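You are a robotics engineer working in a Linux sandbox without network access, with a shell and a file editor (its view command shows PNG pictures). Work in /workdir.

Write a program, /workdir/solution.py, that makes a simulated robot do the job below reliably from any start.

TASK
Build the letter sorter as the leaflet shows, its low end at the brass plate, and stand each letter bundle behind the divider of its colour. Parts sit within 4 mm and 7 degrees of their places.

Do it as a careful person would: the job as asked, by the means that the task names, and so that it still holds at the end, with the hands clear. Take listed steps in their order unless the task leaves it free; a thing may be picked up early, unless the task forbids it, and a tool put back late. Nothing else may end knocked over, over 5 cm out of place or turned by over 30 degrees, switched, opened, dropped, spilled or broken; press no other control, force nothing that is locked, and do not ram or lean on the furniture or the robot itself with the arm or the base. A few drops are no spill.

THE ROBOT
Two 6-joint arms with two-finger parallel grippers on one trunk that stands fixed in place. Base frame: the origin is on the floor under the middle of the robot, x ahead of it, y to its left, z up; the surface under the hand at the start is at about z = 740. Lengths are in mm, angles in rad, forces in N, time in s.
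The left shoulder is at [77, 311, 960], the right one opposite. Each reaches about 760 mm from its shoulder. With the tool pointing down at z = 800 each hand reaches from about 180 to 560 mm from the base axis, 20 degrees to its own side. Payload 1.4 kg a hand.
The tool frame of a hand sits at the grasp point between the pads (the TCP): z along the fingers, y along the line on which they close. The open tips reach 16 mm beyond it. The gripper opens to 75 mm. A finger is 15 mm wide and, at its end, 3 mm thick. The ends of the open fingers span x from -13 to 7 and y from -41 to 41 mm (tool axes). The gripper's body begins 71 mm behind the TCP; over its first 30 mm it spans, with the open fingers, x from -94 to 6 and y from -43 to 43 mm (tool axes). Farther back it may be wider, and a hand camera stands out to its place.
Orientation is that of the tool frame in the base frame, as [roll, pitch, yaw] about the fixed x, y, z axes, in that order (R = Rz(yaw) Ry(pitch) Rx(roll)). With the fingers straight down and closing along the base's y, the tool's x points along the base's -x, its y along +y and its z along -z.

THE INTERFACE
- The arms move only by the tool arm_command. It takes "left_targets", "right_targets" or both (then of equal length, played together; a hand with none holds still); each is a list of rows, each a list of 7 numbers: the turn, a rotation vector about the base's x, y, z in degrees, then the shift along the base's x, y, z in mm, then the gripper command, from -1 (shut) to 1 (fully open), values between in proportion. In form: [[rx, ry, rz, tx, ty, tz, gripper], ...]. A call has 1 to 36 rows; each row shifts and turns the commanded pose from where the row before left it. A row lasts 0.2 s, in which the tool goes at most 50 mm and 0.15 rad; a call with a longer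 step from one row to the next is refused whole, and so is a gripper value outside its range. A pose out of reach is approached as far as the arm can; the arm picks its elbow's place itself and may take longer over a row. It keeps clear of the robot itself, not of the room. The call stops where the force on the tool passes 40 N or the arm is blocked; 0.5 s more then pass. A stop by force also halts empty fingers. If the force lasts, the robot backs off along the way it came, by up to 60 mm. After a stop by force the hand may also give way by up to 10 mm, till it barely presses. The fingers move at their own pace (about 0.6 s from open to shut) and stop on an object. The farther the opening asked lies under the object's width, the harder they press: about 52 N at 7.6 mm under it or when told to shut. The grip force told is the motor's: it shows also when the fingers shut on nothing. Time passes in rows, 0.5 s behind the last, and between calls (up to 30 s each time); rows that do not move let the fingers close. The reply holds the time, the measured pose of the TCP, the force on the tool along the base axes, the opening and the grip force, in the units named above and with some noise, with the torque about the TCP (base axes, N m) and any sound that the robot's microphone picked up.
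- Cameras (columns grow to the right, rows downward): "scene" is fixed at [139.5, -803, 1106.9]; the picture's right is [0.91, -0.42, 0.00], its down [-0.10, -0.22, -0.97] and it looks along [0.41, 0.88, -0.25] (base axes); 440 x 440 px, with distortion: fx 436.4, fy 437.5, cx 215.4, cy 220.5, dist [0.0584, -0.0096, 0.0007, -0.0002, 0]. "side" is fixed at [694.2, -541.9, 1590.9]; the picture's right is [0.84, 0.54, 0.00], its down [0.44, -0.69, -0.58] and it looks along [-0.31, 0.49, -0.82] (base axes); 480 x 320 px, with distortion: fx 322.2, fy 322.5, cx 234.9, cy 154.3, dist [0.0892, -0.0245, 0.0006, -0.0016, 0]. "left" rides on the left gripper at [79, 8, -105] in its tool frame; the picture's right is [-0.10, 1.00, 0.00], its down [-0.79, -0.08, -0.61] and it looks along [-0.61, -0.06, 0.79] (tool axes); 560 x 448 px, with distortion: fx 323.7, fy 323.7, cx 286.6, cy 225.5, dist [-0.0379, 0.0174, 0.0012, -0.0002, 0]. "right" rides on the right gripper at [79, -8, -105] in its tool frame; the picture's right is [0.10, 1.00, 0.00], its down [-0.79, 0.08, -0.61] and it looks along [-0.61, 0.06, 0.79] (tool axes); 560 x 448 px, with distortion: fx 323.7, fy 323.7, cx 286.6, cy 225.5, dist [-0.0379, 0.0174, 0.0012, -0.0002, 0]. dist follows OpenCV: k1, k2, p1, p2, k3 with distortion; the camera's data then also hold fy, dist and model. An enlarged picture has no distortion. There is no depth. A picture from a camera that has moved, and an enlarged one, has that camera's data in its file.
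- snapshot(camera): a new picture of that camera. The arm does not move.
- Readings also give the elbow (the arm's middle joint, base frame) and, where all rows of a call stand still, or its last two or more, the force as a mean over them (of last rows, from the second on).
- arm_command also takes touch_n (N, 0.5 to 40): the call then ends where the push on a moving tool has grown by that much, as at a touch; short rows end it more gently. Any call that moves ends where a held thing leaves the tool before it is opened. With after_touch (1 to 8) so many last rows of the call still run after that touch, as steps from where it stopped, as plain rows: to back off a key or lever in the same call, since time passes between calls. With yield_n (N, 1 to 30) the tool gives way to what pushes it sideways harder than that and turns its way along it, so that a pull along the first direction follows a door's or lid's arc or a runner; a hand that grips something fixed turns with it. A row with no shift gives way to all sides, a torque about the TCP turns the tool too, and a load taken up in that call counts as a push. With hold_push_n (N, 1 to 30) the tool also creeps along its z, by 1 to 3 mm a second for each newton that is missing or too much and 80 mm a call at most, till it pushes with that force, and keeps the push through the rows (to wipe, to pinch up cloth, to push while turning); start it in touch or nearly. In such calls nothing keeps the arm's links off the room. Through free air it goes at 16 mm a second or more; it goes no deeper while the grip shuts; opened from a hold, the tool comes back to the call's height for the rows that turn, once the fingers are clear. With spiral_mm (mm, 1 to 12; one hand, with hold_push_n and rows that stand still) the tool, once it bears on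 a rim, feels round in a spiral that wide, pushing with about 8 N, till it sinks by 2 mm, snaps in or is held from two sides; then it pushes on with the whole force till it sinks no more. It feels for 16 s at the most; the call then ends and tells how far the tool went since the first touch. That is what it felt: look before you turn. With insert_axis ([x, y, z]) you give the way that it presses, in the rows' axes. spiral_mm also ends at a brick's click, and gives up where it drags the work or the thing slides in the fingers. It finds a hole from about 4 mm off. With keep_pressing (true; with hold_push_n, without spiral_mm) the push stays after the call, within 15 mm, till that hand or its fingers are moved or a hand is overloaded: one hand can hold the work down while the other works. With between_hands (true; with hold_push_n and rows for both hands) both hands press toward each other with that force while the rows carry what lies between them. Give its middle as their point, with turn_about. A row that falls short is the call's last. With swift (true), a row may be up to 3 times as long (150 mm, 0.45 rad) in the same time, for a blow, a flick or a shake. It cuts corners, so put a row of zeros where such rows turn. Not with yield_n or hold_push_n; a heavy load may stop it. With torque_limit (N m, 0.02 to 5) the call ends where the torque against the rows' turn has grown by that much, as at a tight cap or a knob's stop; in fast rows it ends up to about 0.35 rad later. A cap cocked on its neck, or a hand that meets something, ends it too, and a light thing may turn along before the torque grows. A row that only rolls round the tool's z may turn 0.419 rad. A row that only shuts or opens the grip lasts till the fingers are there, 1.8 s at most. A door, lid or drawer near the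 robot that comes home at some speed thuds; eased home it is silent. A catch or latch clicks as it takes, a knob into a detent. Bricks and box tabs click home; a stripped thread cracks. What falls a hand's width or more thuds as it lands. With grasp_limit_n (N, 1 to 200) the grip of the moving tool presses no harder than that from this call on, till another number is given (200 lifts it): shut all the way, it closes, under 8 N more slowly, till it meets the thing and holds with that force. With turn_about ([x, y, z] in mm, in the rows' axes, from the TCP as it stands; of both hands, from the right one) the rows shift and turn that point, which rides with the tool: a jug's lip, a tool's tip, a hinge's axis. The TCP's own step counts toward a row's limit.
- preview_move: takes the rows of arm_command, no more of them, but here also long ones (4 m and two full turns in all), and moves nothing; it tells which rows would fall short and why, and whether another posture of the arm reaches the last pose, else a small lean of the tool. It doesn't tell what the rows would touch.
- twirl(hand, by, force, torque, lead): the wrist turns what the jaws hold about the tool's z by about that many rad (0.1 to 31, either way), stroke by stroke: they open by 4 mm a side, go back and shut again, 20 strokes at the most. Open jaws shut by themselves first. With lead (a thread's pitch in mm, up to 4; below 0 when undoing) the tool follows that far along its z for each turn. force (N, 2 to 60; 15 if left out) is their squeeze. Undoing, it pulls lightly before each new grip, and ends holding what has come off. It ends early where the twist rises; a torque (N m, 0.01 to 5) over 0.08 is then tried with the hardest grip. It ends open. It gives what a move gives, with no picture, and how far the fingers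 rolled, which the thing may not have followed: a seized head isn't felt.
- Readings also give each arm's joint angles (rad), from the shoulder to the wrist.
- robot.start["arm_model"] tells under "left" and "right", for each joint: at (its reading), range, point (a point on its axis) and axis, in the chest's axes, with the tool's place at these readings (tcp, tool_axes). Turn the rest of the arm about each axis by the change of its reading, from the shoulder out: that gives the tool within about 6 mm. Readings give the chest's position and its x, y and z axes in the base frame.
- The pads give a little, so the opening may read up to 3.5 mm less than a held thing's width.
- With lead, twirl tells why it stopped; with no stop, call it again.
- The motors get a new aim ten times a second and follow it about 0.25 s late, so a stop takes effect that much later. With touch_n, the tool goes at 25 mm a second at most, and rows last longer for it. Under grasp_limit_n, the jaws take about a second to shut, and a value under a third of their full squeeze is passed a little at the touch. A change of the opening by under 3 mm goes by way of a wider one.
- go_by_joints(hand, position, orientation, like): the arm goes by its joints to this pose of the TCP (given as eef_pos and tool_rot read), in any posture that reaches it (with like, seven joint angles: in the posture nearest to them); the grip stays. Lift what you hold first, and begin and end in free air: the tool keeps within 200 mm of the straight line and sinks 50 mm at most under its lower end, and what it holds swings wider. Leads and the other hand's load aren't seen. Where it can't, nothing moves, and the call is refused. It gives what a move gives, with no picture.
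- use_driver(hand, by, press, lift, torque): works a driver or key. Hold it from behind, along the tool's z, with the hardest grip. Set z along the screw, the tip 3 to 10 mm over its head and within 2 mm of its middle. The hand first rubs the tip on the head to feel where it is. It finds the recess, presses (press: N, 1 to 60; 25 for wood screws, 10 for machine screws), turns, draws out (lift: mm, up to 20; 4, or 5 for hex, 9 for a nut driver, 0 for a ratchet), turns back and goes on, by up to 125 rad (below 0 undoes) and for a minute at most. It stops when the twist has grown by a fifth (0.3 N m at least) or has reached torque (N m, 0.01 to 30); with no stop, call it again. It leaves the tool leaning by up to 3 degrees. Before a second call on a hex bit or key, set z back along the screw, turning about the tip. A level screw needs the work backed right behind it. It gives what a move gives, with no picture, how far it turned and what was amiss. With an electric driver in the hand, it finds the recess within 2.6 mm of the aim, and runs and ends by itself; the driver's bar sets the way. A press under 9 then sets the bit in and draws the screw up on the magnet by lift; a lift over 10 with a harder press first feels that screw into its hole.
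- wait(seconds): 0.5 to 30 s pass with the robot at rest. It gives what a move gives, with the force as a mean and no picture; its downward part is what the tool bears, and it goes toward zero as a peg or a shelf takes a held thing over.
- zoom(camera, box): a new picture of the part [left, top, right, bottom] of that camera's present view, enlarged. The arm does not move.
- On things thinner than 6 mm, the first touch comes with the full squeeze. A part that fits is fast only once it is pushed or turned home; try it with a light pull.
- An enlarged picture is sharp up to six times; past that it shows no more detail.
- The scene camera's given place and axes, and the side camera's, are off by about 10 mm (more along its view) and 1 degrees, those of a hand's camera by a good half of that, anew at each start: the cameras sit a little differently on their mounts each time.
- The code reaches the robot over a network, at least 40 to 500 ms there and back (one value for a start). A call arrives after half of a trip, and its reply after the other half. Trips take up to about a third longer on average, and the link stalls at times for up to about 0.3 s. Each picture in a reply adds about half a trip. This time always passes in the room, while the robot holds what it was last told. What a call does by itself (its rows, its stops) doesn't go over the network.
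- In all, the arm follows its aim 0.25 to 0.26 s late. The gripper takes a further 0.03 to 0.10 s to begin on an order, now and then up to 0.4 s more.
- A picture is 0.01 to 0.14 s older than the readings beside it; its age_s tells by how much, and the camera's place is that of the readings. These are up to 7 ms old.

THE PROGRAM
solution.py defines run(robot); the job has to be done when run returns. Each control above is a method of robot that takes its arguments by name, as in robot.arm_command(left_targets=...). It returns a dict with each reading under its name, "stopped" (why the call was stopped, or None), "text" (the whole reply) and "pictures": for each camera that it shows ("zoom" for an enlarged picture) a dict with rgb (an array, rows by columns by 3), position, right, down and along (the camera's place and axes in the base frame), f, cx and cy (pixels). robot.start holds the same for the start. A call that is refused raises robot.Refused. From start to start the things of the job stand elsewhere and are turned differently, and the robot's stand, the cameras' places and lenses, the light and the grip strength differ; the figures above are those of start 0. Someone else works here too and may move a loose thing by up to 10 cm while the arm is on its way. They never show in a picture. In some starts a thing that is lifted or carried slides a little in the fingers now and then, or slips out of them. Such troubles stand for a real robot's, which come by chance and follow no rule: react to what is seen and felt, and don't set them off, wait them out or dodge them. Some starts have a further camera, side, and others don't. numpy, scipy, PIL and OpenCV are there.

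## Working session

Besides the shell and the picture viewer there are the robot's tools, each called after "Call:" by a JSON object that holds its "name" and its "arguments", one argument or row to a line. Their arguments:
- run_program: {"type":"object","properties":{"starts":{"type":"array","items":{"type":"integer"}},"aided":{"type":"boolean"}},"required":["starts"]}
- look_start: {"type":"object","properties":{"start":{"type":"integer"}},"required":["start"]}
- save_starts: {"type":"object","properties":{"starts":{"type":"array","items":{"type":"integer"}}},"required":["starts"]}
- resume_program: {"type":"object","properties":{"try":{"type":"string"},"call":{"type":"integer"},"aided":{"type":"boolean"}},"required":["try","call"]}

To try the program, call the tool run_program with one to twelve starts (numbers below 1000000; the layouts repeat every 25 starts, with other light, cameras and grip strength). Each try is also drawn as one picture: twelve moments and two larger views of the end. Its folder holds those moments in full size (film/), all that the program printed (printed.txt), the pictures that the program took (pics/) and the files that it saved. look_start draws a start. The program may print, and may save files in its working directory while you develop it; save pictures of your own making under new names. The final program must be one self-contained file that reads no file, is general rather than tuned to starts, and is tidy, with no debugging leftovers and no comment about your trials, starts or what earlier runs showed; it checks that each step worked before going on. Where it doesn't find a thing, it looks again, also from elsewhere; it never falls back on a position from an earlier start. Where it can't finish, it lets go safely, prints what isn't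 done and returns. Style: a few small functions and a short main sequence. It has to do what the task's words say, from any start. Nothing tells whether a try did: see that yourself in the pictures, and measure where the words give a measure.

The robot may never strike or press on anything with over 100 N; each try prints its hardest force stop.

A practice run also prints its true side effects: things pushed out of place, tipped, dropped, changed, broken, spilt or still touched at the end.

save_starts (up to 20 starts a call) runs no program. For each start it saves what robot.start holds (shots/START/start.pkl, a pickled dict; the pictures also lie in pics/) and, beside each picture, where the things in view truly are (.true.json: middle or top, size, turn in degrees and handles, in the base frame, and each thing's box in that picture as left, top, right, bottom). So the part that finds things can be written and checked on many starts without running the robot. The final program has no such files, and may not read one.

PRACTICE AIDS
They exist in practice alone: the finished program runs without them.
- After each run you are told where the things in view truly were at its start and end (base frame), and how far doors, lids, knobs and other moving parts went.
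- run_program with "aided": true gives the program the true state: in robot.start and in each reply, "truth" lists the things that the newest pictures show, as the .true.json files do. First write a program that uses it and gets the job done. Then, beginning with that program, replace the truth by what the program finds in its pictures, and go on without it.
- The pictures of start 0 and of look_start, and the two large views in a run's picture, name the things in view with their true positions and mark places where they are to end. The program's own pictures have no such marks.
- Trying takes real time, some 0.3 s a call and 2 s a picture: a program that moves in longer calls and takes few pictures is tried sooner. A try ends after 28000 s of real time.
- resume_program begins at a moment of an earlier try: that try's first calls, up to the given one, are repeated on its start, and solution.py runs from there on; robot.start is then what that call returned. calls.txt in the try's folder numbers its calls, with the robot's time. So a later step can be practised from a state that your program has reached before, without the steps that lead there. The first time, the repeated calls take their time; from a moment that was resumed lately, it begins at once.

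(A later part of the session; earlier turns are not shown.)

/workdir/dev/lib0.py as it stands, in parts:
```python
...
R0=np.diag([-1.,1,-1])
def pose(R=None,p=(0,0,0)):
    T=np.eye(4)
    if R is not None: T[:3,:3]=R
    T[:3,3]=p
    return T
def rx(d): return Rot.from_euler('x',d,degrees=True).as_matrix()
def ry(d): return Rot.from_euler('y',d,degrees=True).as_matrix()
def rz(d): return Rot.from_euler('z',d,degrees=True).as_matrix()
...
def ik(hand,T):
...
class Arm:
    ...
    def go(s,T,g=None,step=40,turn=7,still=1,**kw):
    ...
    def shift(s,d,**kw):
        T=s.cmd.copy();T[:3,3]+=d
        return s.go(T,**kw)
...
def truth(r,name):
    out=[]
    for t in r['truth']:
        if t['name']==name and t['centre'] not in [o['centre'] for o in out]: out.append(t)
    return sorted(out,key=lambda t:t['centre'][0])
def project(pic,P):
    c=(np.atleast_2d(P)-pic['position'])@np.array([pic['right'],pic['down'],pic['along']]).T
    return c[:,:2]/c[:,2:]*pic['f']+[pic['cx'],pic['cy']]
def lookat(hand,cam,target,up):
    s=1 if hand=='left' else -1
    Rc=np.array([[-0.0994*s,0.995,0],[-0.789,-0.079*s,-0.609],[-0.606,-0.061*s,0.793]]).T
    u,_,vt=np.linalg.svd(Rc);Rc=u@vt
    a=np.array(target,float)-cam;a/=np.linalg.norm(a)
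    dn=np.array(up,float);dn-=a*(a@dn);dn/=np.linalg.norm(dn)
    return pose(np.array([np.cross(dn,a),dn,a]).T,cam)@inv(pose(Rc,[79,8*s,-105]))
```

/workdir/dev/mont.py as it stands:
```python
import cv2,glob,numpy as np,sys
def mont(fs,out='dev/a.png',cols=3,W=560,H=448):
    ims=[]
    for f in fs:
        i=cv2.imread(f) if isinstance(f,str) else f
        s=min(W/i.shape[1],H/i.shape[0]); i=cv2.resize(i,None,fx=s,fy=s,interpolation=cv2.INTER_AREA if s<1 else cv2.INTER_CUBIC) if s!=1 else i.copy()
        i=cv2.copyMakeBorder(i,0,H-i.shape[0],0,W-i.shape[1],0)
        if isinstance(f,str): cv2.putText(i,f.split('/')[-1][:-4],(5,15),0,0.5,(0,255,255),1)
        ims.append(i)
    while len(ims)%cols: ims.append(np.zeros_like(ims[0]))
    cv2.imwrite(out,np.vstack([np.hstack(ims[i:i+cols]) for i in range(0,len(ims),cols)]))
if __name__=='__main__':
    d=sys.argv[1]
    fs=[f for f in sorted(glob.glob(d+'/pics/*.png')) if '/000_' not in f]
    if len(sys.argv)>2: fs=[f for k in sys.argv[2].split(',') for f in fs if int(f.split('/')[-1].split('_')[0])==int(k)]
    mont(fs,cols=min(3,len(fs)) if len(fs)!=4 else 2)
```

```bash
cd /workdir; python3 dev/mont.py runs/004_start10; head -c 1500 runs/004_start10/printed.txt | head -3; ls runs/004_start10/pics
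```

```text
<class 'list'> [{'name': 'sorter plinth', 'centre': [451.0, 5.0, 752.0], 'size': [190.0, 212.0, 24.0], 'yaw': -113.0, 'tilt': 0, 'foot_top_z': [740.0, 764.0]}]
(array([0.18, 0.1 , 1.68, 1.36, 1.57, 0.18]), np.float64(388.55582990161065)) [0.185, 0.101, 0.0, 1.679, 1.363, 1.573, 0.183] (array([0.6 , 0.37, 1.45, 1.33, 1.57, 0.6 ]), np.float64(425.23536702154706)) [0.597, 0.372, 0.0, 1.447, 1.328, 1.567, 0.595]
left t 1.1 p [309.8 245.8 990.3] err [0. 0. 0. 0. 0. 0.] F [0.2, -0.4, 0.2] w 74.8 
000_left.json
000_left.png
000_right.json
000_right.png
000_scene.json
000_scene.png
000_side.json
000_side.png
008_left.json
008_left.png
010_left.json
010_left.png
011_zoom.json
011_zoom.png
014_left.json
014_left.png
017_left.json
017_left.png
020_left.json
020_left.png
022_right.json
022_right.png
023_zoom.json
023_zoom.png
024_zoom.json
024_zoom.png
```

View /workdir/dev/a.png

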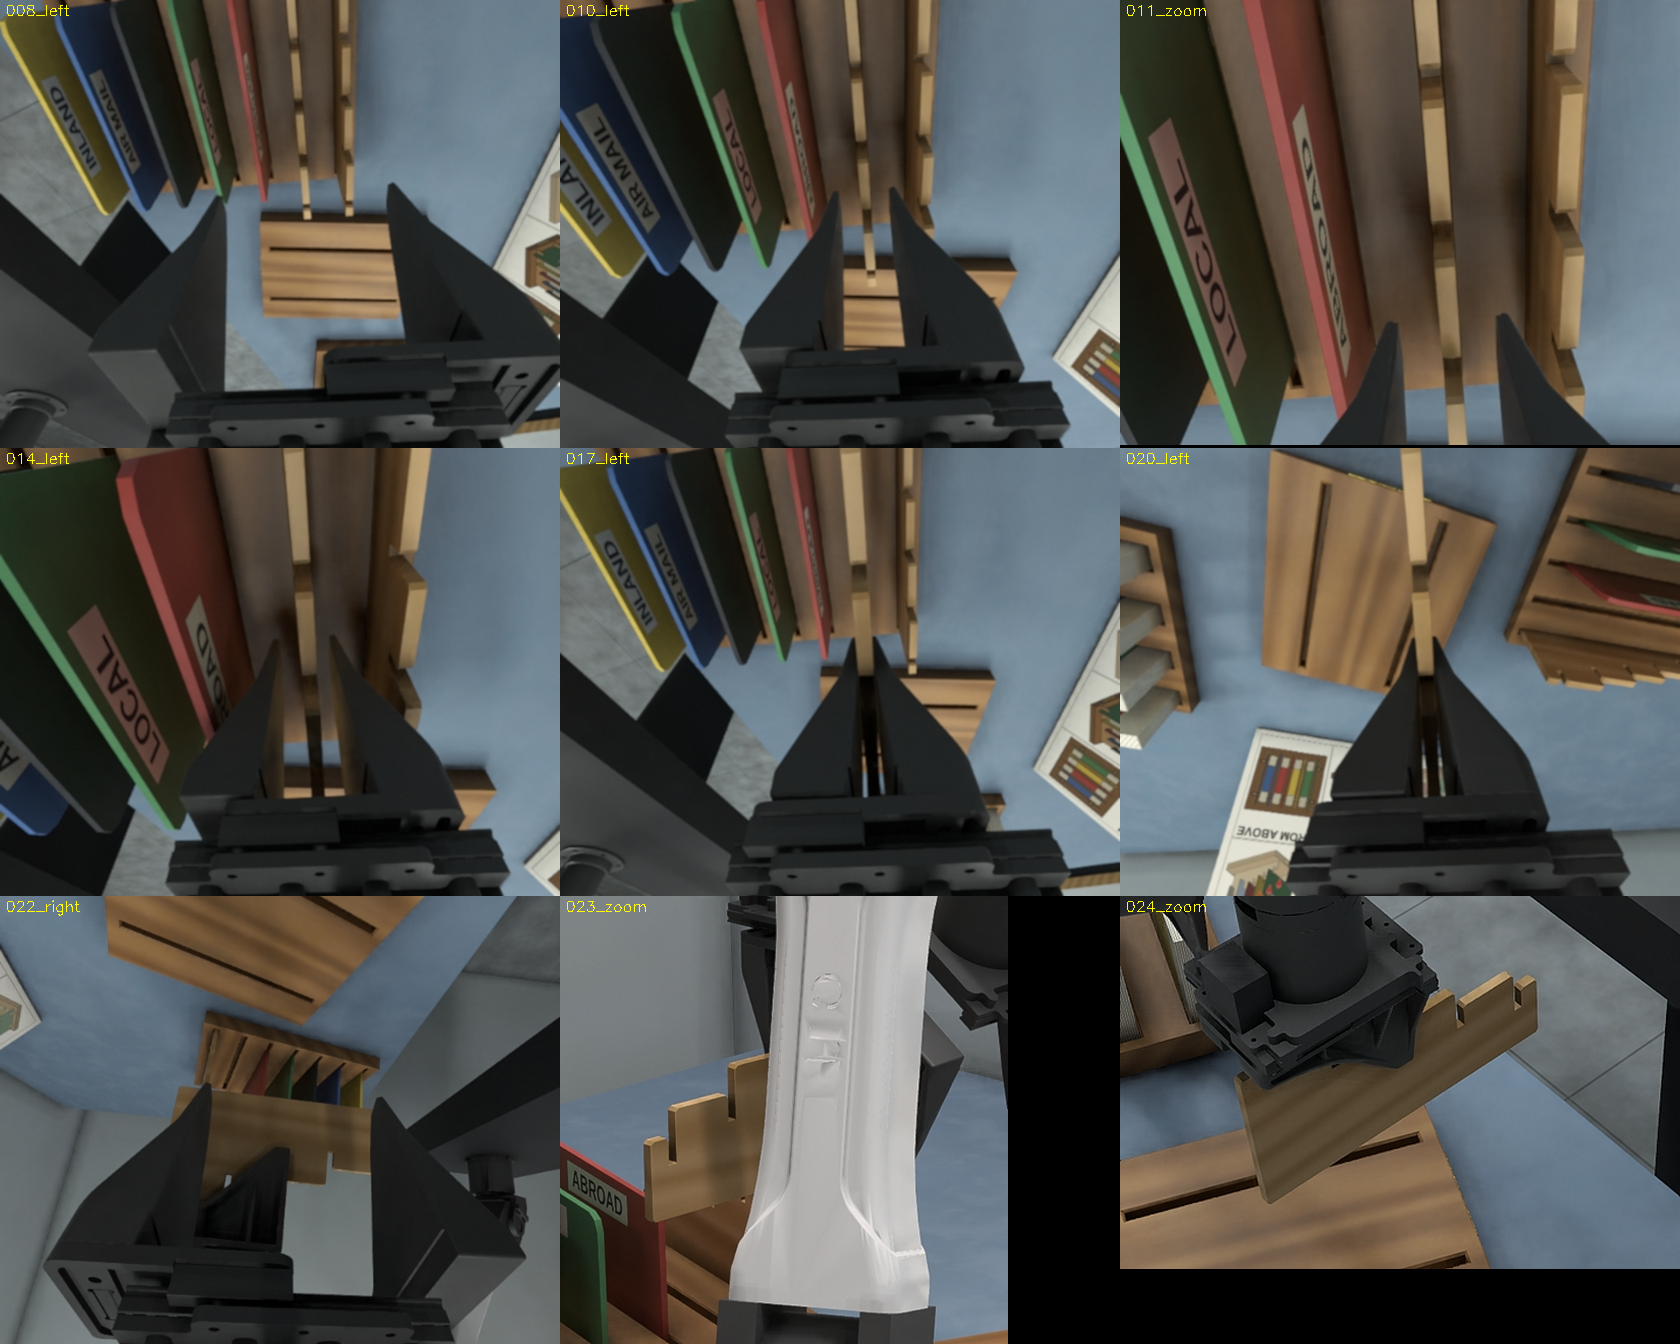

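```bash
cd /workdir; cat >> dev/lib0.py <<'E'
def zoom_on(robot,cam,P,pad=8):
    pic=robot.snapshot(camera=cam)['pictures'][cam]
    u=project(pic,P);lo=u.min(0)-pad;hi=u.max(0)+pad
    h,w=pic['rgb'].shape[:2]
    return robot.zoom(camera=cam,box=[max(0,lo[0]),max(0,lo[1]),min(w,hi[0]),min(h,hi[1])])
def view_pose(hand,target,direction,dist,up,off=18):
    d=np.array(direction,float);d/=np.linalg.norm(d)
    T=lookat(hand,np.array(target)-d*dist,target,up)
    s=1 if hand=='left' else -1
    c=np.array([79,8*s,-105.])
    return T@pose(None,c)@pose(ry(-off))@pose(None,-c)
E
cat > dev/e2.py <<'E'
def run(robot):
    L=Arm(robot,'left');R=Arm(robot,'right')
    st={'truth':robot.snapshot(camera='side')['truth']+robot.snapshot(camera='scene')['truth']}
    R.go(pose(R0,[300,-300,980]))
    for name,dz in (('stepped rail',15),('red divider',38)):
        t=truth(st,name)[0]
        c=np.array(t['centre']);yaw=t['yaw']
        Rg=rz(yaw)@R0   # tool x to +y
        L.go(pose(Rg,c+[0,0,170]),g=-0.4)
        L.go(pose(Rg,c+[0,0,90]))
        L.go(pose(Rg,c+[0,0,dz]),step=10)
        L.shift([0,0,0],g=-1,still=4)
        L.shift([0,0,150],step=15)
        L.go(pose(R0,[380,60,950]))
        L.go(pose(rx(-45)@R0,[380,20,930]))
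        tgt=(L.cmd@[0,0,dz,1])[:3]
        T=view_pose('right',tgt,[0,0.6,-0.8],260,[0,0,1])
        print(ik('right',T),T)
        R.go(pose(rz(90)@R0,[380,-250,980]))
        R.go(T)
        P=np.array([(L.cmd@[x,0,dz+z,1])[:3] for x in(-94,94) for z in (-50,50)])
        zoom_on(robot,'right',P,25)
        P=np.array([(L.cmd@[x,0,dz+z,1])[:3] for x in(0,94) for z in (-30,50)])
        zoom_on(robot,'right',P,15)
        R.go(pose(rz(90)@R0,[380,-250,980]))
        L.go(pose(R0,[380,60,950]))
        L.go(pose(Rg,c+[0,0,170]))
        L.go(pose(Rg,c+[0,0,dz+25]))
        L.go(pose(Rg,c+[0,0,dz]),step=5,touch_n=8)
        L.shift([0,0,0],g=-0.4,still=3)
        L.go(pose(Rg,c+[0,0,170]))
    # leaflet and plinth
    t=truth(st,'sorter plinth')[0];c=np.array(t['centre'])
    L.go(pose(R0,[300,350,980]))
    T=view_pose('right',c,[0.3,0.3,-1],330,[1,0,0]);print(ik('right',T));R.go(T)
    zoom_on(robot,'right',c+np.array([[130,130,0],[-130,130,0],[130,-130,0],[-130,-130,0]]),0)
    T=view_pose('right',[780,-16,870],[1,0.1,-0.5],480,[0,0,1]);print(ik('right',T));R.go(T)
    zoom_on(robot,'right',np.array([[700,200,740],[700,-200,740],[880,200,1005],[880,-200,1005]]),0)
    # push the plinth
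    u=rz(t['yaw']+90)@[1,0,0]
    Rg=rz(t['yaw']+90)@R0
    R.go(pose(Rg,c+u*135+[0,0,150]),g=-1)
    R.go(pose(Rg,c+u*135+[0,0,12]),step=15)
    R.go(pose(Rg,c+u*40+[0,0,12]),step=5,touch_n=25)
    R.shift(u*15+[0,0,0]);R.shift([0,0,150])
    R.go(pose(R0,[300,-300,980]))
    t=truth(st,'green divider')[0];c=np.array(t['centre']);Rg=rz(t['yaw'])@R0
    L.go(pose(Rg,c+[0,0,170]),g=-0.4)
    L.go(pose(Rg,c+[0,0,35]),step=10)
    L.shift([0,0,0],g=-1,still=4)
    L.shift(rz(t['yaw']+90)@[-60,0,0],step=5,touch_n=25)
    L.shift([0,0,0],g=-0.4,still=4)
    L.shift([0,0,150])
    robot.snapshot(camera='side')
E
cat dev/lib0.py dev/e2.py > solution.py
```

```text
(no output)
```

Call:
{"name": "run_program", "arguments": {
  "starts": [10],
  "aided": true
}}

```text
start 10: the program ran to its end; ended at 116 s after 63 calls; force stops 0; side effects: none; picture: runs/005_start10/film.png
truly, at the start (base frame, mm): sorter plinth middle [451.0, 5.0, 752.0], turned -113.0 degrees; stepped rail middle [488.0, 265.0, 797.0], turned -106.0 degrees; stepped rail middle [524.0, 254.0, 797.0], turned -106.0 degrees; green divider middle [417.0, 285.0, 794.0], turned -106.0 degrees; yellow divider middle [311.0, 316.0, 794.0], turned -106.0 degrees; red divider middle [453.0, 275.0, 794.0], turned -106.0 degrees; blue divider middle [346.0, 305.0, 794.0], turned -106.0 degrees; black divider middle [382.0, 295.0, 794.0], turned -106.0 degrees; green letter bundle middle [467.0, -289.0, 793.0], turned -111.0 degrees; yellow letter bundle middle [359.0, -248.0, 793.0], turned -111.0 degrees; red letter bundle middle [522.0, -309.0, 793.0], turned -111.0 degrees; blue letter bundle middle [413.0, -268.0, 793.0], turned -111.0 degrees; board holder middle [417.0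, 285.0, 751.0], turned -106.0 degrees; letter holder middle [440.0, -279.0, 753.0], turned -111.0 degrees
truly, at the end (base frame, mm): sorter plinth middle [451.0, 5.0, 752.0], turned -113.0 degrees; stepped rail middle [464.0, 269.0, 797.0], turned -107.0 degrees; stepped rail middle [499.0, 257.0, 797.0], turned -107.0 degrees; green divider middle [396.0, 290.0, 794.0], turned -107.0 degrees; yellow divider middle [288.0, 324.0, 794.0], turned -108.0 degrees; red divider middle [429.0, 279.0, 794.0], turned -108.0 degrees; blue divider middle [323.0, 313.0, 794.0], turned -108.0 degrees; black divider middle [355.0, 302.0, 794.0], turned -107.0 degrees; green letter bundle middle [467.0, -289.0, 793.0], turned -111.0 degrees; yellow letter bundle middle [359.0, -248.0, 793.0], turned -111.0 degrees; red letter bundle middle [522.0, -309.0, 793.0], turned -111.0 degrees; blue letter bundle middle [413.0, -268.0, 793.0], turned -111.0 degrees; board holder middle [393.0, 290.0, 751.0], turned -107.0 degrees; letter holder middle [440.0, -279.0, 753.0], turned -111.0 degrees
 
right t 62.3 p [ 380.2 -274.1  965. ] err [ -1.6    0.09   0.33   0.2  -24.1  -15.  ] F [1.2, 1.0, 0.4] w 75.0 
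left t 64.5 p [378.7  59.8 949.1] err [ 0.21 -0.17 -0.49 -1.3  -0.2  -0.9 ] F [-1.7, 0.7, -0.5] w 3.0 
left t 68.6 p [454.7 273.9 963.7] err [-0.03 -0.09  0.03  1.7  -1.1  -0.3 ] F [0.3, 0.1, 0.0] w 3.0 
left t 70.0 p [453.9 274.  858.6] err [-0.07 -0.25  0.08  0.9  -1.    1.6 ] F [-0.1, -0.5, 0.3] w 3.0 
left t 71.8 p [453.  274.1 833.4] err [-0.06 -0.2   0.08  0.   -0.9   1.4 ] F [-0.3, 0.3, 0.0] w 3.0 
left t 73.4 p [453.  273.6 832.6] err [-0.03 -0.09  0.2   0.   -1.4   0.6 ] F [-0.3, -0.2, 0.3] w 22.1 
left t 75.0 p [453.9 274.3 965.7] err [-0.03 -0.09  0.2   0.9  -0.7   1.7 ] F [0.7, 0.4, 0.2] w 22.1 
left t 79.1 p [300.5 349.7 980.9] err [ 0.38  0.17 -0.21  0.5  -0.3   0.9 ] F [0.9, -0.5, 0.5] w 22.1 
(array([0.43, 0.85, 0.78, 1.46, 1.31, 0.52]), np.float64(497.46182200685047))
right t 82.7 p [433.7 -81.9 938.1] err [ -0.13   1.39   1.25   1.14 -24.64 -11.81] F [0.6, -0.5, 1.2] w 75.0 
(array([0.62, 0.42, 1.11, 0.93, 1.95, 0.49]), np.float64(468.62193262614505))
right t 85.4 p [ 483.5  -71.6 1049.6] err [ -0.45   2.16   0.48   1.48 -23.02 -13.72] F [2.3, 1.6, 0.7] w 75.0 
right t 87.4 p [521.4 -74.3 975.8] err [ -3.53 -21.66  12.88 -53.87 -26.55  73.8 ] F [2.5, 0.4, -0.8] w 0.0 
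right t 90.2 p [524.7 -72.3 841.4] err [ -3.05 -22.95  12.67 -50.57 -24.55  77.4 ] F [-0.2, -0.4, 0.1] w 0.0 
right t 94.8 p [437.3 -34.6 839.4] err [ -2.92 -22.68  12.9  -50.52 -23.97  75.4 ] F [0.6, 0.3, -0.4] w 0.0 
right t 95.8 p [451.4 -40.4 840.7] err [ -2.95 -23.1   12.6  -50.23 -23.91  76.7 ] F [-0.9, -0.6, 0.5] w 0.0 
right t 97.5 p [449.2 -41.8 989.8] err [ -2.98 -22.97  12.8  -52.43 -25.31  75.8 ] F [-0.6, -0.9, -0.5] w 0.0 
right t 100.1 p [ 249.9 -324.4 1058. ] err [  5.78 -22.36  12.7  -50.1  -24.4   78.  ] F [-0.3, 0.3, -0.9] w 0.0 
left t 104.1 p [415.6 283.7 963. ] err [ 0.14 -0.13  0.08 -1.4  -1.3  -1.  ] F [-0.9, -0.6, -0.3] w 22.1 
left t 107.7 p [416.2 283.3 830.1] err [ 0.14 -0.14  0.03 -0.8  -1.7   1.1 ] F [-0.2, 0.4, 0.6] w 22.1 
left t 109.5 p [416.5 283.2 829.8] err [ 0.11 -0.25  0.03 -0.5  -1.8   0.8 ] F [-0.8, 0.0, 1.0] w 2.9 
left t 112.8 p [382.9 293.4 830.5] err [-1.61 -5.48 -0.72 23.58 -8.14  1.5 ] F [4.9, -2.1, 0.7] w 2.9 
left t 114.6 p [375.6 295.7 829.3] err [-0.91 -3.89 -0.78 16.28 -5.84  0.3 ] F [4.5, -1.9, -0.3] w 22.1 
left t 116.2 p [359.1 297.9 979.8] err [-0.31 -0.24 -0.2  -0.22 -3.64  0.8 ] F [-0.8, -0.3, -1.2] w 21.9
```

```bash
cd /workdir; head -42 runs/005_start10/printed.txt | cut -c1-170 | tail -36; python3 -c "
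import sys,glob; sys.path.insert(0,'dev')
from mont import mont
mont(sorted(glob.glob('runs/005_start10/pics/*zoom.png')))"
```

```text
left t 18.7 p [378.5  59.5 947.3] err [ 0.21  0.11 -0.44 -1.5  -0.5  -2.7 ] F [-2.3, 0.6, -2.1] w 5.4 
left t 20.9 p [378.3  20.7 926.5] err [ 0.28  0.11  0.09 -1.7   0.7  -3.5 ] F [0.6, 0.0, 0.0] w 5.4 
(array([ 0.67,  0.61,  0.72,  1.6 ,  1.36, -0.78]), np.float64(501.6580388470018)) [[  -0.09   -1.      0.03  382.77]
 [  -0.95    0.1     0.3   -39.63]
 [  -0.3    -0.     -0.95 1050.72]
 [   0.      0.      0.      1.  ]]
right t 24.4 p [ 381.3 -251.1  980.8] err [-0.   -0.09 -0.18  1.3  -1.1   0.8 ] F [-1.4, -0.3, -0.7] w 75.0 
right t 26.2 p [ 383.3  -64.  1041.9] err [ -1.99  -0.44   0.46   0.53 -24.37  -8.82] F [-1.0, -1.2, -1.0] w 75.0 
right t 28.9 p [ 381.6 -274.1  966.8] err [ -1.78  -0.1    0.62   1.6  -24.1  -13.2 ] F [0.3, 0.5, 0.0] w 75.0 
left t 31.1 p [378.1  61.2 947.9] err [-0.38  0.12 -0.61 -1.9   1.2  -2.1 ] F [-0.9, 0.8, -1.3] w 5.4 
left t 35.1 p [487.8 264.3 965.1] err [-0.2   0.15  0.31 -0.2  -0.7  -1.9 ] F [3.4, -0.3, 1.4] w 5.4 
left t 36.7 p [487.3 265.8 836.3] err [-0.09  0.12  0.03 -0.7   0.8  -0.7 ] F [0.1, -0.1, 0.1] w 5.4 
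left t 38.2 p [487.4 265.7 826.6] err [ 0.06  0.2   0.03 -0.6   0.7  14.6 ] F [0.0, 0.6, 0.1] w 5.4 stopped in row 4 (left hand): the force on the tool changed by as much
left t 39.8 p [487.5 265.7 826.3] err [-0.03 -0.11 -0.    0.1   0.   -0.3 ] F [0.1, -0.4, 0.9] w 22.4 
left t 41.5 p [488.8 266.7 964.9] err [-0.01 -0.03  0.03  0.8   1.7  -2.1 ] F [-0.5, 0.2, -0.7] w 22.4 
left t 42.5 p [452.5 275.8 962.7] err [ 0.03  0.09  0.08 -0.5   0.8  -1.3 ] F [0.7, 0.3, -0.6] w 22.4 
left t 43.7 p [452.8 275.1 885. ] err [ 0.05 -0.23  0.08 -0.2   0.1   1.  ] F [-0.7, 0.1, 0.2] w 22.4 
left t 45.7 p [453.5 274.6 832.5] err [ 0.09 -0.12  0.08  0.5  -0.4   0.5 ] F [-0.2, 0.2, 0.6] w 22.4 
left t 47.5 p [453.1 274.7 832.4] err [ 0.09 -0.12  0.2   0.1  -0.3   0.4 ] F [-0.8, 0.7, 1.2] w 3.0 
left t 50.4 p [453.2 273.7 980.7] err [ 0.05 -0.23 -0.03  0.2  -1.3  -1.3 ] F [-0.6, 0.0, -1.8] w 3.0 
left t 54.4 p [380.1  59.7 949.9] err [ 0.09  0.17 -0.44  0.1  -0.3  -0.1 ] F [-1.1, 0.4, -0.1] w 3.0 
left t 56.6 p [380.2  20.6 928. ] err [ 0.5  -0.   -0.15  0.2   0.6  -2.  ] F [1.4, -1.0, 0.0] w 3.0 
(array([ 0.63,  0.5 ,  0.95,  1.48,  1.35, -0.81]), np.float64(483.9551153492939)) [[  -0.09   -1.      0.03  382.77]
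 [  -0.95    0.1     0.3   -55.9 ]
 [  -0.3    -0.     -0.95 1034.45]
 [   0.      0.      0.      1.  ]]
right t 57.6 p [ 381.3 -274.1  966.7] err [ -1.78  -0.1    0.62   1.3  -24.1  -13.3 ] F [-0.4, 0.8, 1.3] w 75.0 
right t 59.6 p [ 384.8  -79.7 1019.9] err [ -1.8   -0.34   0.66   2.03 -23.8  -14.55] F [-1.3, -0.5, -0.7] w 75.0 
right t 62.3 p [ 380.2 -274.1  965. ] err [ -1.6    0.09   0.33   0.2  -24.1  -15.  ] F [1.2, 1.0, 0.4] w 75.0 
left t 64.5 p [378.7  59.8 949.1] err [ 0.21 -0.17 -0.49 -1.3  -0.2  -0.9 ] F [-1.7, 0.7, -0.5] w 3.0 
left t 68.6 p [454.7 273.9 963.7] err [-0.03 -0.09  0.03  1.7  -1.1  -0.3 ] F [0.3, 0.1, 0.0] w 3.0 
left t 70.0 p [453.9 274.  858.6] err [-0.07 -0.25  0.08  0.9  -1.    1.6 ] F [-0.1, -0.5, 0.3] w 3.0 
left t 71.8 p [453.  274.1 833.4] err [-0.06 -0.2   0.08  0.   -0.9   1.4 ] F [-0.3, 0.3, 0.0] w 3.0 
left t 73.4 p [453.  273.6 832.6] err [-0.03 -0.09  0.2   0.   -1.4   0.6 ] F [-0.3, -0.2, 0.3] w 22.1 
left t 75.0 p [453.9 274.3 965.7] err [-0.03 -0.09  0.2   0.9  -0.7   1.7 ] F [0.7, 0.4, 0.2] w 22.1 
left t 79.1 p [300.5 349.7 980.9] err [ 0.38  0.17 -0.21  0.5  -0.3   0.9 ] F [0.9, -0.5, 0.5] w 22.1 
```

View /workdir/dev/a.png

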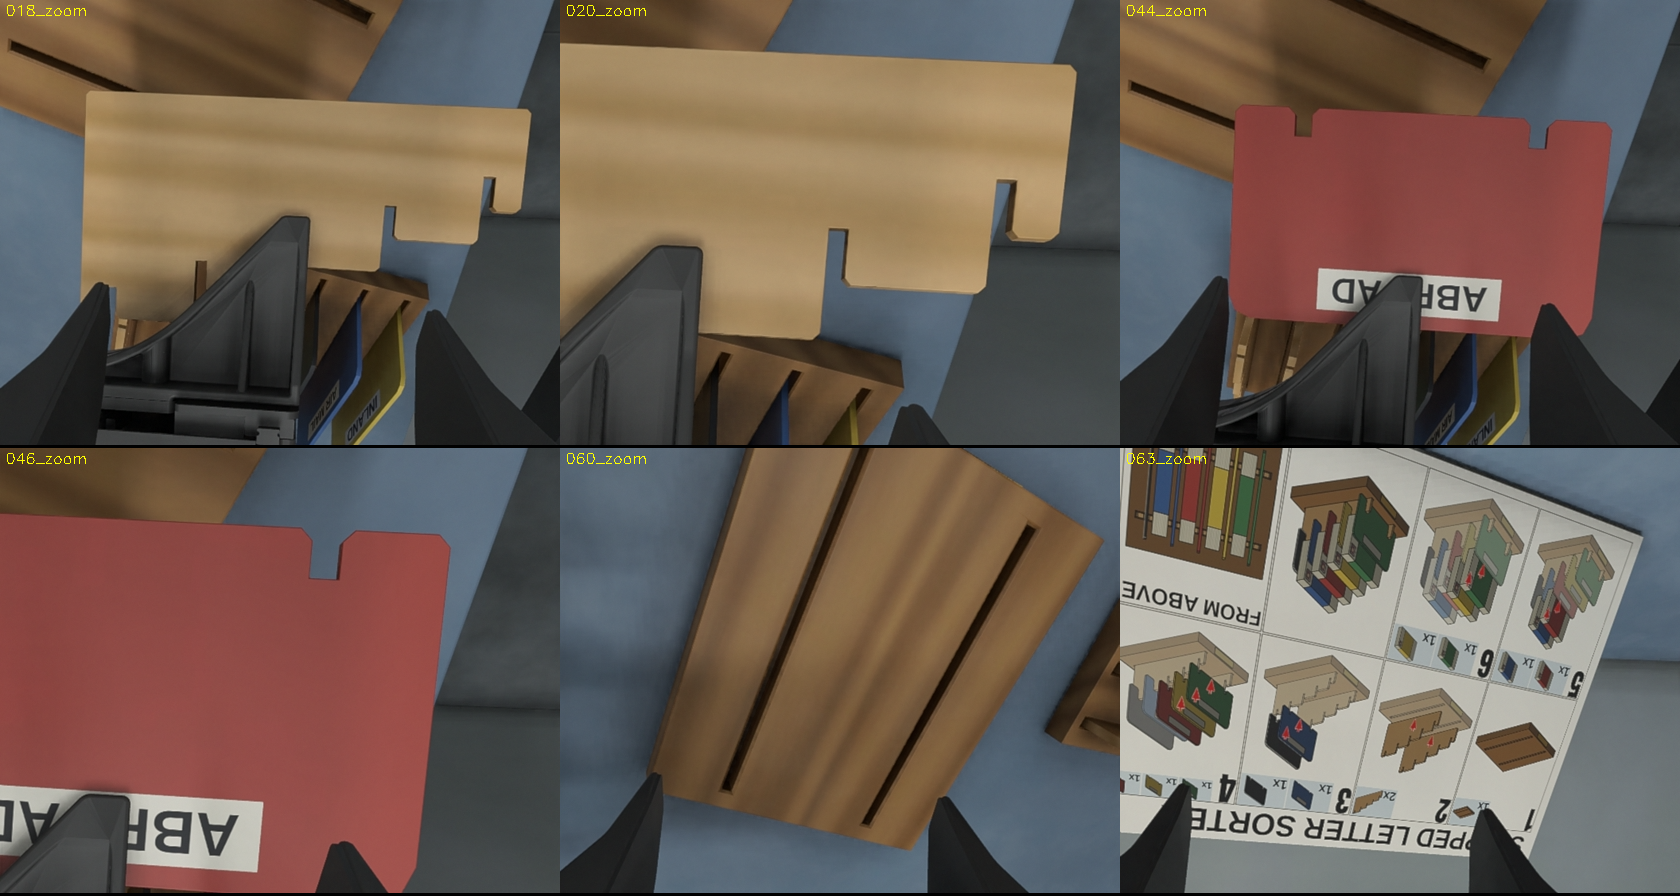

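```bash
cd /workdir; cat > dev/rect.py <<'E'
import cv2,json,numpy as np,sys
from scipy.optimize import least_squares
from scipy.spatial.transform import Rotation as Rot
def load(f):
    j=json.load(open(f+'.json'));return cv2.imread(f+'.png'),np.array([[j['f'],0,j['cx']],[0,j['f'],j['cy']],[0,0,1]])
def rect(f,P,U,lo,hi,s=5):
    im,K=load(f)
    P=np.c_[P,np.zeros(len(P))].astype(float);U=np.array(U,float)
    ok,r,t=cv2.solvePnP(P,U,K,None,flags=cv2.SOLVEPNP_IPPE)
    r,t=cv2.solvePnPRefineLM(P,U,K,None,r,t)
    print(cv2.projectPoints(P,r,t,K,None)[0].reshape(-1,2)-U,t.ravel())
    R=cv2.Rodrigues(r)[0];H=K@np.c_[R[:,0],R[:,1],t]@np.array([[1/s,0,lo[0]],[0,-1/s,hi[1]],[0,0,1]])
    o=cv2.warpPerspective(im,H,(int((hi[0]-lo[0])*s),int((hi[1]-lo[1])*s)),flags=cv2.WARP_INVERSE_MAP|cv2.INTER_CUBIC)
    for x in range(int(np.ceil(lo[0]/10)*10),int(hi[0]),10):
        X=int((x-lo[0])*s);o[:,X]=o[:,X]*0.6+100;cv2.putText(o,str(x),(X+2,10),0,0.35,(0,255,255))
    for y in range(int(np.ceil(lo[1]/10)*10),int(hi[1]),10):
        Y=int((hi[1]-y)*s);o[Y]=o[Y]*0.6+100;cv2.putText(o,str(y),(2,Y-2),0,0.35,(0,255,255))
    return o
if __name__=='__main__':
    d='runs/005_start10/pics/'
    a=rect(d+'044_zoom',[[80,0],[-80,0],[-80,92],[80,92]],[[116,104],[493,122.5],[468.5,337.5],[108,315]],(-100,-10),(100,105),7)
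    b=rect(d+'018_zoom',[[94,0],[-94,0],[-94,50],[94,98]],[[87,90.5],[532,109.5],[520.5,213.5],[80,318]],(-100,-10),(100,105),7)
    cv2.imwrite('dev/a.png',np.vstack([a,b]))
E
python3 dev/rect.py
```

```text
[[ 0.1527706  -0.9827901 ]
 [-1.30967949 -0.82778159]
 [ 0.29517276  1.54918468]
 [ 0.9411531   0.3191971 ]] [  21.64272981 -101.67647073  261.26063139]Traceback (most recent call last):
  File "/workdir/dev/rect.py", line 21, in <module>
    a=rect(d+'044_zoom',[[80,0],[-80,0],[-80,92],[80,92]],[[116,104],[493,122.5],[468.5,337.5],[108,315]],(-100,-10),(100,105),7)
  File "/workdir/dev/rect.py", line 17, in rect
    Y=int((hi[1]-y)*s);o[Y]=o[Y]*0.6+100;cv2.putText(o,str(y),(2,Y-2),0,0.35,(0,255,255))
                            ~^^^
IndexError: index 805 is out of bounds for axis 0 with size 805
```

View /workdir/dev/a.png

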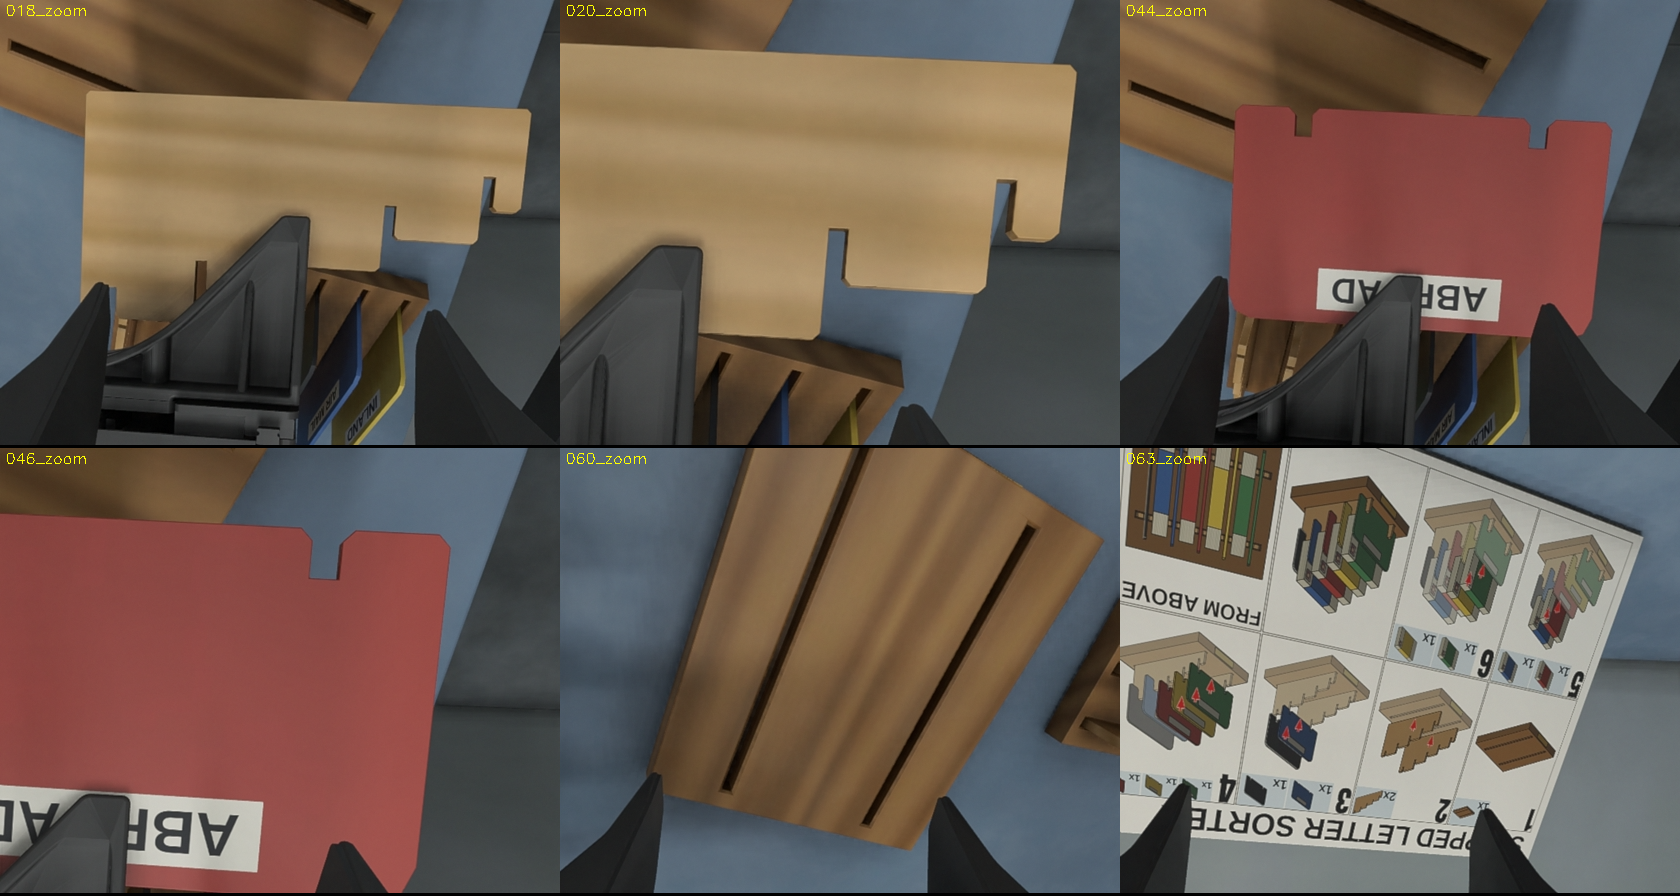

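```bash
cd /workdir; sed -i 's/(-100,-10),(100,105),7/(-100,-5),(100,102),6/g' dev/rect.py; python3 dev/rect.py
```

```text
[[ 0.1527706  -0.9827901 ]
 [-1.30967949 -0.82778159]
 [ 0.29517276  1.54918468]
 [ 0.9411531   0.3191971 ]] [  21.64272981 -101.67647073  261.26063139]
[[ 1.60291385 -0.96527696]
 [-5.31438649 -5.41440296]
 [ 3.61191166  6.39489037]
 [ 0.07952843 -0.0374043 ]] [  23.26945263 -111.85707721  266.3090068 ]
```

View /workdir/dev/a.png

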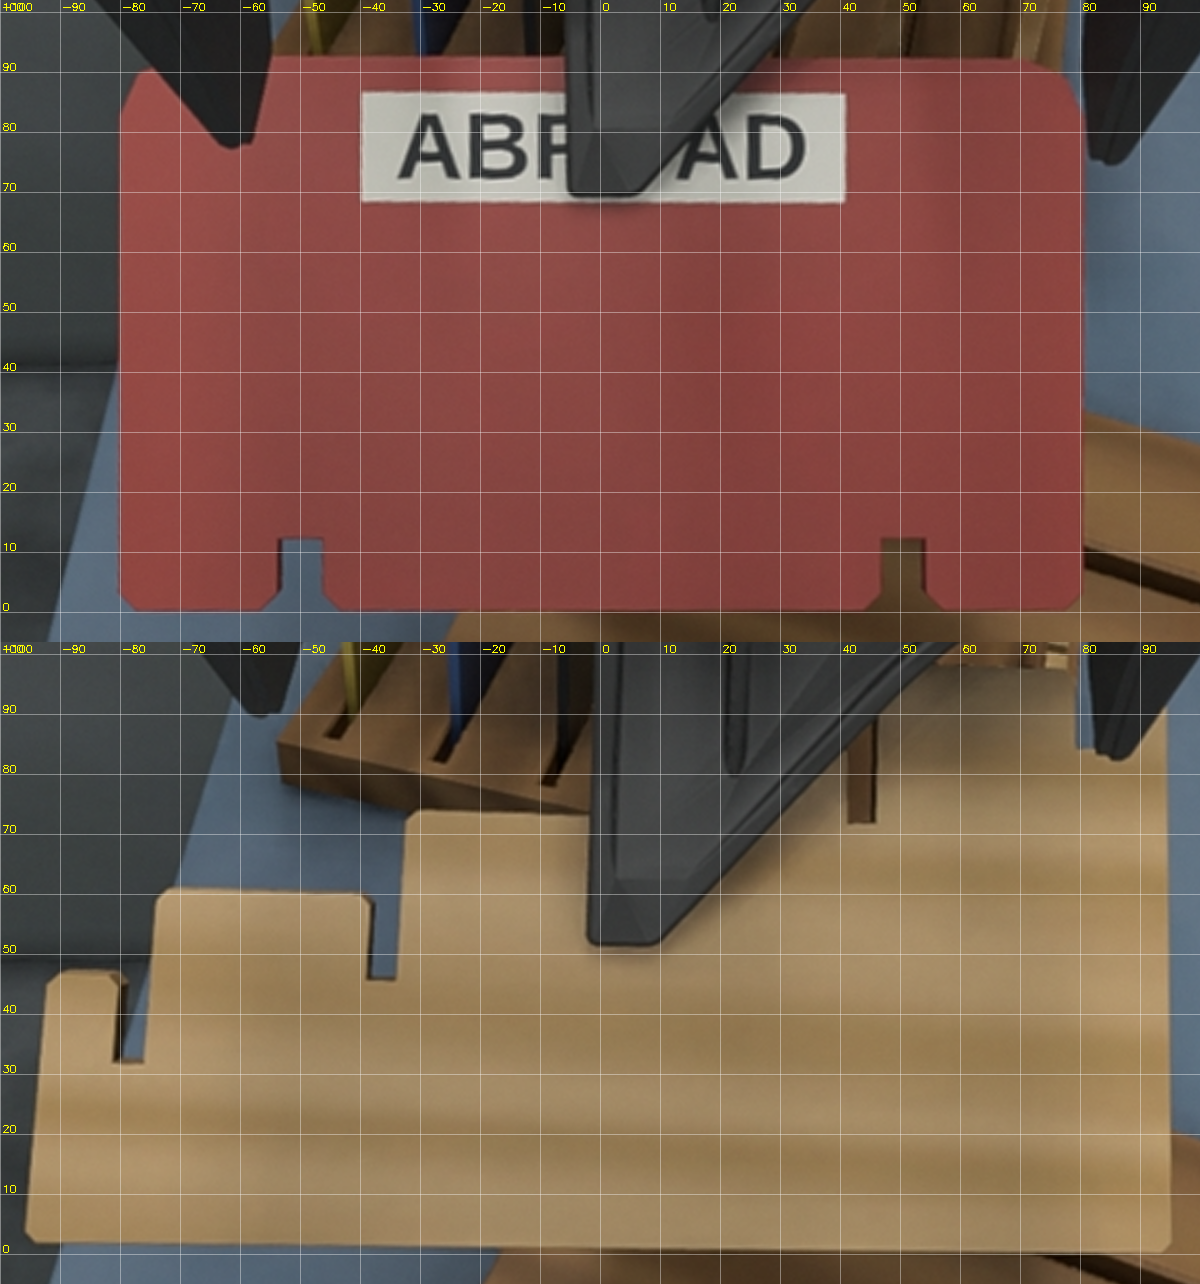

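```bash
cd /workdir; cat > dev/e3.py <<'E'
def run(robot):
    L=Arm(robot,'left');R=Arm(robot,'right')
    st={'truth':robot.snapshot(camera='side')['truth']+robot.snapshot(camera='scene')['truth']}
    t=truth(st,'sorter plinth')[0];c=np.array(t['centre'])
    L.go(pose(R0,[300,350,980]))
    u=rz(t['yaw']+90)@[1,0,0];v=rz(t['yaw'])@[1,0,0]
    Rg=rz(t['yaw']+90)@R0
    def G(A,T,**k):
        q,d=ik(A.h,T);print(q,d)
        assert q is not None and abs(q[3])<1.53 and abs(q[5])<2.05
        A.go(T,**k)
    G(R,pose(Rg@ry(15),c-u*20+[0,0,160]))
    robot.snapshot(camera='right')
    G(R,pose(Rg@ry(15),c-u*80+v*50+[0,0,50]))
    p=robot.snapshot(camera='right')
    zoom_on(robot,'right',np.array([c-u*95+v*50+[0,0,12]]),35)
    G(R,pose(ry(-45)@R0,[560,-120,900]))
    robot.snapshot(camera='right')
    robot.zoom(camera='right',box=[160,0,410,200])
    G(R,pose(ry(-30)@rz(t['yaw']+90)@R0,c+u*135+[0,0,150]),g=-1)
    G(R,pose(ry(-30)@rz(t['yaw']+90)@R0,c+u*135+[0,0,14]),step=15)
    for i in range(4): R.shift(-u*30,step=5)
    R.shift(u*25+[0,0,0]);R.shift([0,0,150])
    robot.snapshot(camera='side')
    R.go(pose(R0,[350,-290,980]),g=1)
    robot.snapshot(camera='right')
    L.go(pose(R0,[330,300,980]),g=1)
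    robot.snapshot(camera='left')
E
cat dev/lib0.py dev/e3.py > solution.py
python3 - <<'E'
import sys; sys.path.insert(0,'dev')
from rect import *
d='runs/005_start10/pics/'
for h in (40,42,44,46):
  b=rect(d+'018_zoom',[[94,0],[-94,0],[-94,h],[94,98]],[[87,90.5],[532,109.5],[520.5,213.5],[80,320]],(-100,-5),(100,102),6)
E
```

```text
[[-1.37637507  1.048699  ]
 [ 0.70185621  2.47156555]
 [ 0.42699132 -2.31942558]
 [ 0.21621302 -1.3220927 ]] [  21.26600606 -107.83450015  261.45576868]
[[-0.83582392  0.36083756]
 [-0.28386026  0.78239899]
 [ 0.76234866 -0.44170557]
 [ 0.37098126 -0.74914581]] [  21.9146929  -108.66394391  262.33127505]
[[-0.29252162 -0.14126478]
 [-1.39012325 -0.86450764]
 [ 1.2798939   1.3930254 ]
 [ 0.43464337 -0.38933833]] [  22.42357875 -109.45449812  263.20401098]
[[ 0.21449749 -0.48284785]
 [-2.62194226 -2.42529693]
 [ 1.99109914  3.15995403]
 [ 0.44583118 -0.23558835]] [  22.82907507 -110.20278404  264.08128359]
```

Call:
{"name": "run_program", "arguments": {
  "starts": [10],
  "aided": true
}}

```text
start 10: the program crashed; ended at 2 s after 3 calls; force stops 0; side effects: none; picture: runs/006_start10/film.png
truly, at the start (base frame, mm): sorter plinth middle [451.0, 5.0, 752.0], turned -113.0 degrees; stepped rail middle [488.0, 265.0, 797.0], turned -106.0 degrees; stepped rail middle [524.0, 254.0, 797.0], turned -106.0 degrees; green divider middle [417.0, 285.0, 794.0], turned -106.0 degrees; yellow divider middle [311.0, 316.0, 794.0], turned -106.0 degrees; red divider middle [453.0, 275.0, 794.0], turned -106.0 degrees; blue divider middle [346.0, 305.0, 794.0], turned -106.0 degrees; black divider middle [382.0, 295.0, 794.0], turned -106.0 degrees; green letter bundle middle [467.0, -289.0, 793.0], turned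 -111.0 degrees; yellow letter bundle middle [359.0, -248.0, 793.0], turned -111.0 degrees; red letter bundle middle [522.0, -309.0, 793.0], turned -111.0 degrees; blue letter bundle middle [413.0, -268.0, 793.0], turned -111.0 degrees; board holder middle [417.0, 285.0, 751.0], turned -106.0 degrees; letter holder middle [440.0, -279.0, 753.0], turned -111.0 degrees
truly, at the end (base frame, mm): sorter plinth middle [451.0, 5.0, 752.0], turned -113.0 degrees; stepped rail middle [488.0, 265.0, 797.0], turned -106.0 degrees; stepped rail middle [524.0, 254.0, 797.0], turned -106.0 degrees; green divider middle [417.0, 285.0, 794.0], turned -106.0 degrees; yellow divider middle [311.0, 316.0, 794.0], turned -106.0 degrees; red divider middle [453.0, 275.0, 794.0], turned -106.0 degrees; blue divider middle [346.0, 305.0, 794.0], turned -106.0 degrees; black divider middle [382.0, 295.0, 794.0], turned -106.0 degrees; green letter bundle middle [467.0, -289.0, 793.0], turned -111.0 degrees; yellow letter bundle middle [359.0, -248.0, 793.0], turned -111.0 degrees; red letter bundle middle [522.0, -309.0, 793.0], turned -111.0 degrees; blue letter bundle middle [413.0, -268.0, 793.0], turned -111.0 degrees; board holder middle [417.0, 285.0, 751.0], turned -106.0 degrees; letter holder middle [440.0, -279.0, 753.0], turned -111.0 degrees
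left t 1.8 p [298.4 347.7 981.3] err [ 0.32  0.11  0.09 -1.6  -2.3   1.3 ] F [0.7, 0.1, 0.6] w 74.8 
None 550.4667582866016
Traceback (most recent call last):
  File "solution.py", line 86, in run
    G(R,pose(Rg@ry(15),c-u*20+[0,0,160]))
    ~^^^^^^^^^^^^^^^^^^^^^^^^^^^^^^^^^^^^
  File "solution.py", line 84, in G
    assert q is not None and abs(q[3])<1.53 and abs(q[5])<2.05
           ^^^^^^^^^^^^^^^^^^^^^^^^^^^^^^^^^^^^^^^^^^^^^^^^^^^
AssertionError
```

```bash
cd /workdir; sed -i 's/Rg@ry(15)/Rg@ry(-15)/; s/\[560,-120,900\]/[560,-120,920]/' dev/e3.py; cat > dev/dummy.py <<'E'
import sys,pickle,json,glob,numpy as np
ns={};exec(open('solution.py').read(),ns)
s=sys.argv[1]
class D:
    def __init__(self):
        self.start=pickle.load(open(f'shots/{s}/start.pkl','rb'))
        self.start['truth']=[t for f in glob.glob(f'shots/{s}/pics/*.true.json') for t in json.load(open(f))['things']]
    def __getattr__(self,k): return lambda **kw:self.start
A=ns['Arm']
def go(s,T,**k):
    q,d=ns['ik'](s.h,T);s.cmd=T.copy()
    print(s.h,T[:3,3],q,round(d), 'BAD' if q is None or abs(q[3])>1.53 or abs(q[5])>2.05 else '')
A.go=go
ns['run'](D())
E
cat dev/lib0.py dev/e3.py > solution.py; python3 dev/dummy.py 10 | grep -E "^(left|right)"
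```

```text
left [300. 350. 980.] [-0.17  0.06  1.76  1.32  1.57 -0.17] 374 
right [432.59  12.81 912.  ] [0.7  0.9  0.77 1.35 1.8  1.09] 498 
right [357.82  -9.77 802.  ] [0.77 0.68 1.62 0.74 1.81 1.16] 398 
right [ 560. -120.  920.] [0.41 0.54 1.52 0.34 1.86 0.3 ] 414 
right [575.27 -47.75 902.  ] [0.47 0.97 0.75 0.95 1.8  0.81] 500 
right [575.27 -47.75 766.  ] [0.47 1.08 1.09 0.5  1.8  0.81] 470 
right [547.65 -36.03 766.  ] [0.51 1.   1.25 0.43 1.82 0.85] 452 
right [520.04 -24.3  766.  ] [0.56 0.93 1.37 0.38 1.84 0.9 ] 435 
right [492.42 -12.58 766.  ] [0.61 0.88 1.48 0.34 1.86 0.95] 420 
right [464.81  -0.86 766.  ] [0.67 0.83 1.57 0.31 1.89 1.  ] 406 
right [487.82 -10.63 766.  ] [0.62 0.87 1.5  0.34 1.87 0.96] 417 
right [487.82 -10.63 916.  ] [0.62 0.67 1.22 0.81 1.87 0.96] 456 
right [ 350. -290.  980.] [0.03 0.24 1.56 1.35 1.57 0.03] 408 
left [330. 300. 980.] [-0.    0.16  1.65  1.33  1.57  0.  ] 393 
```

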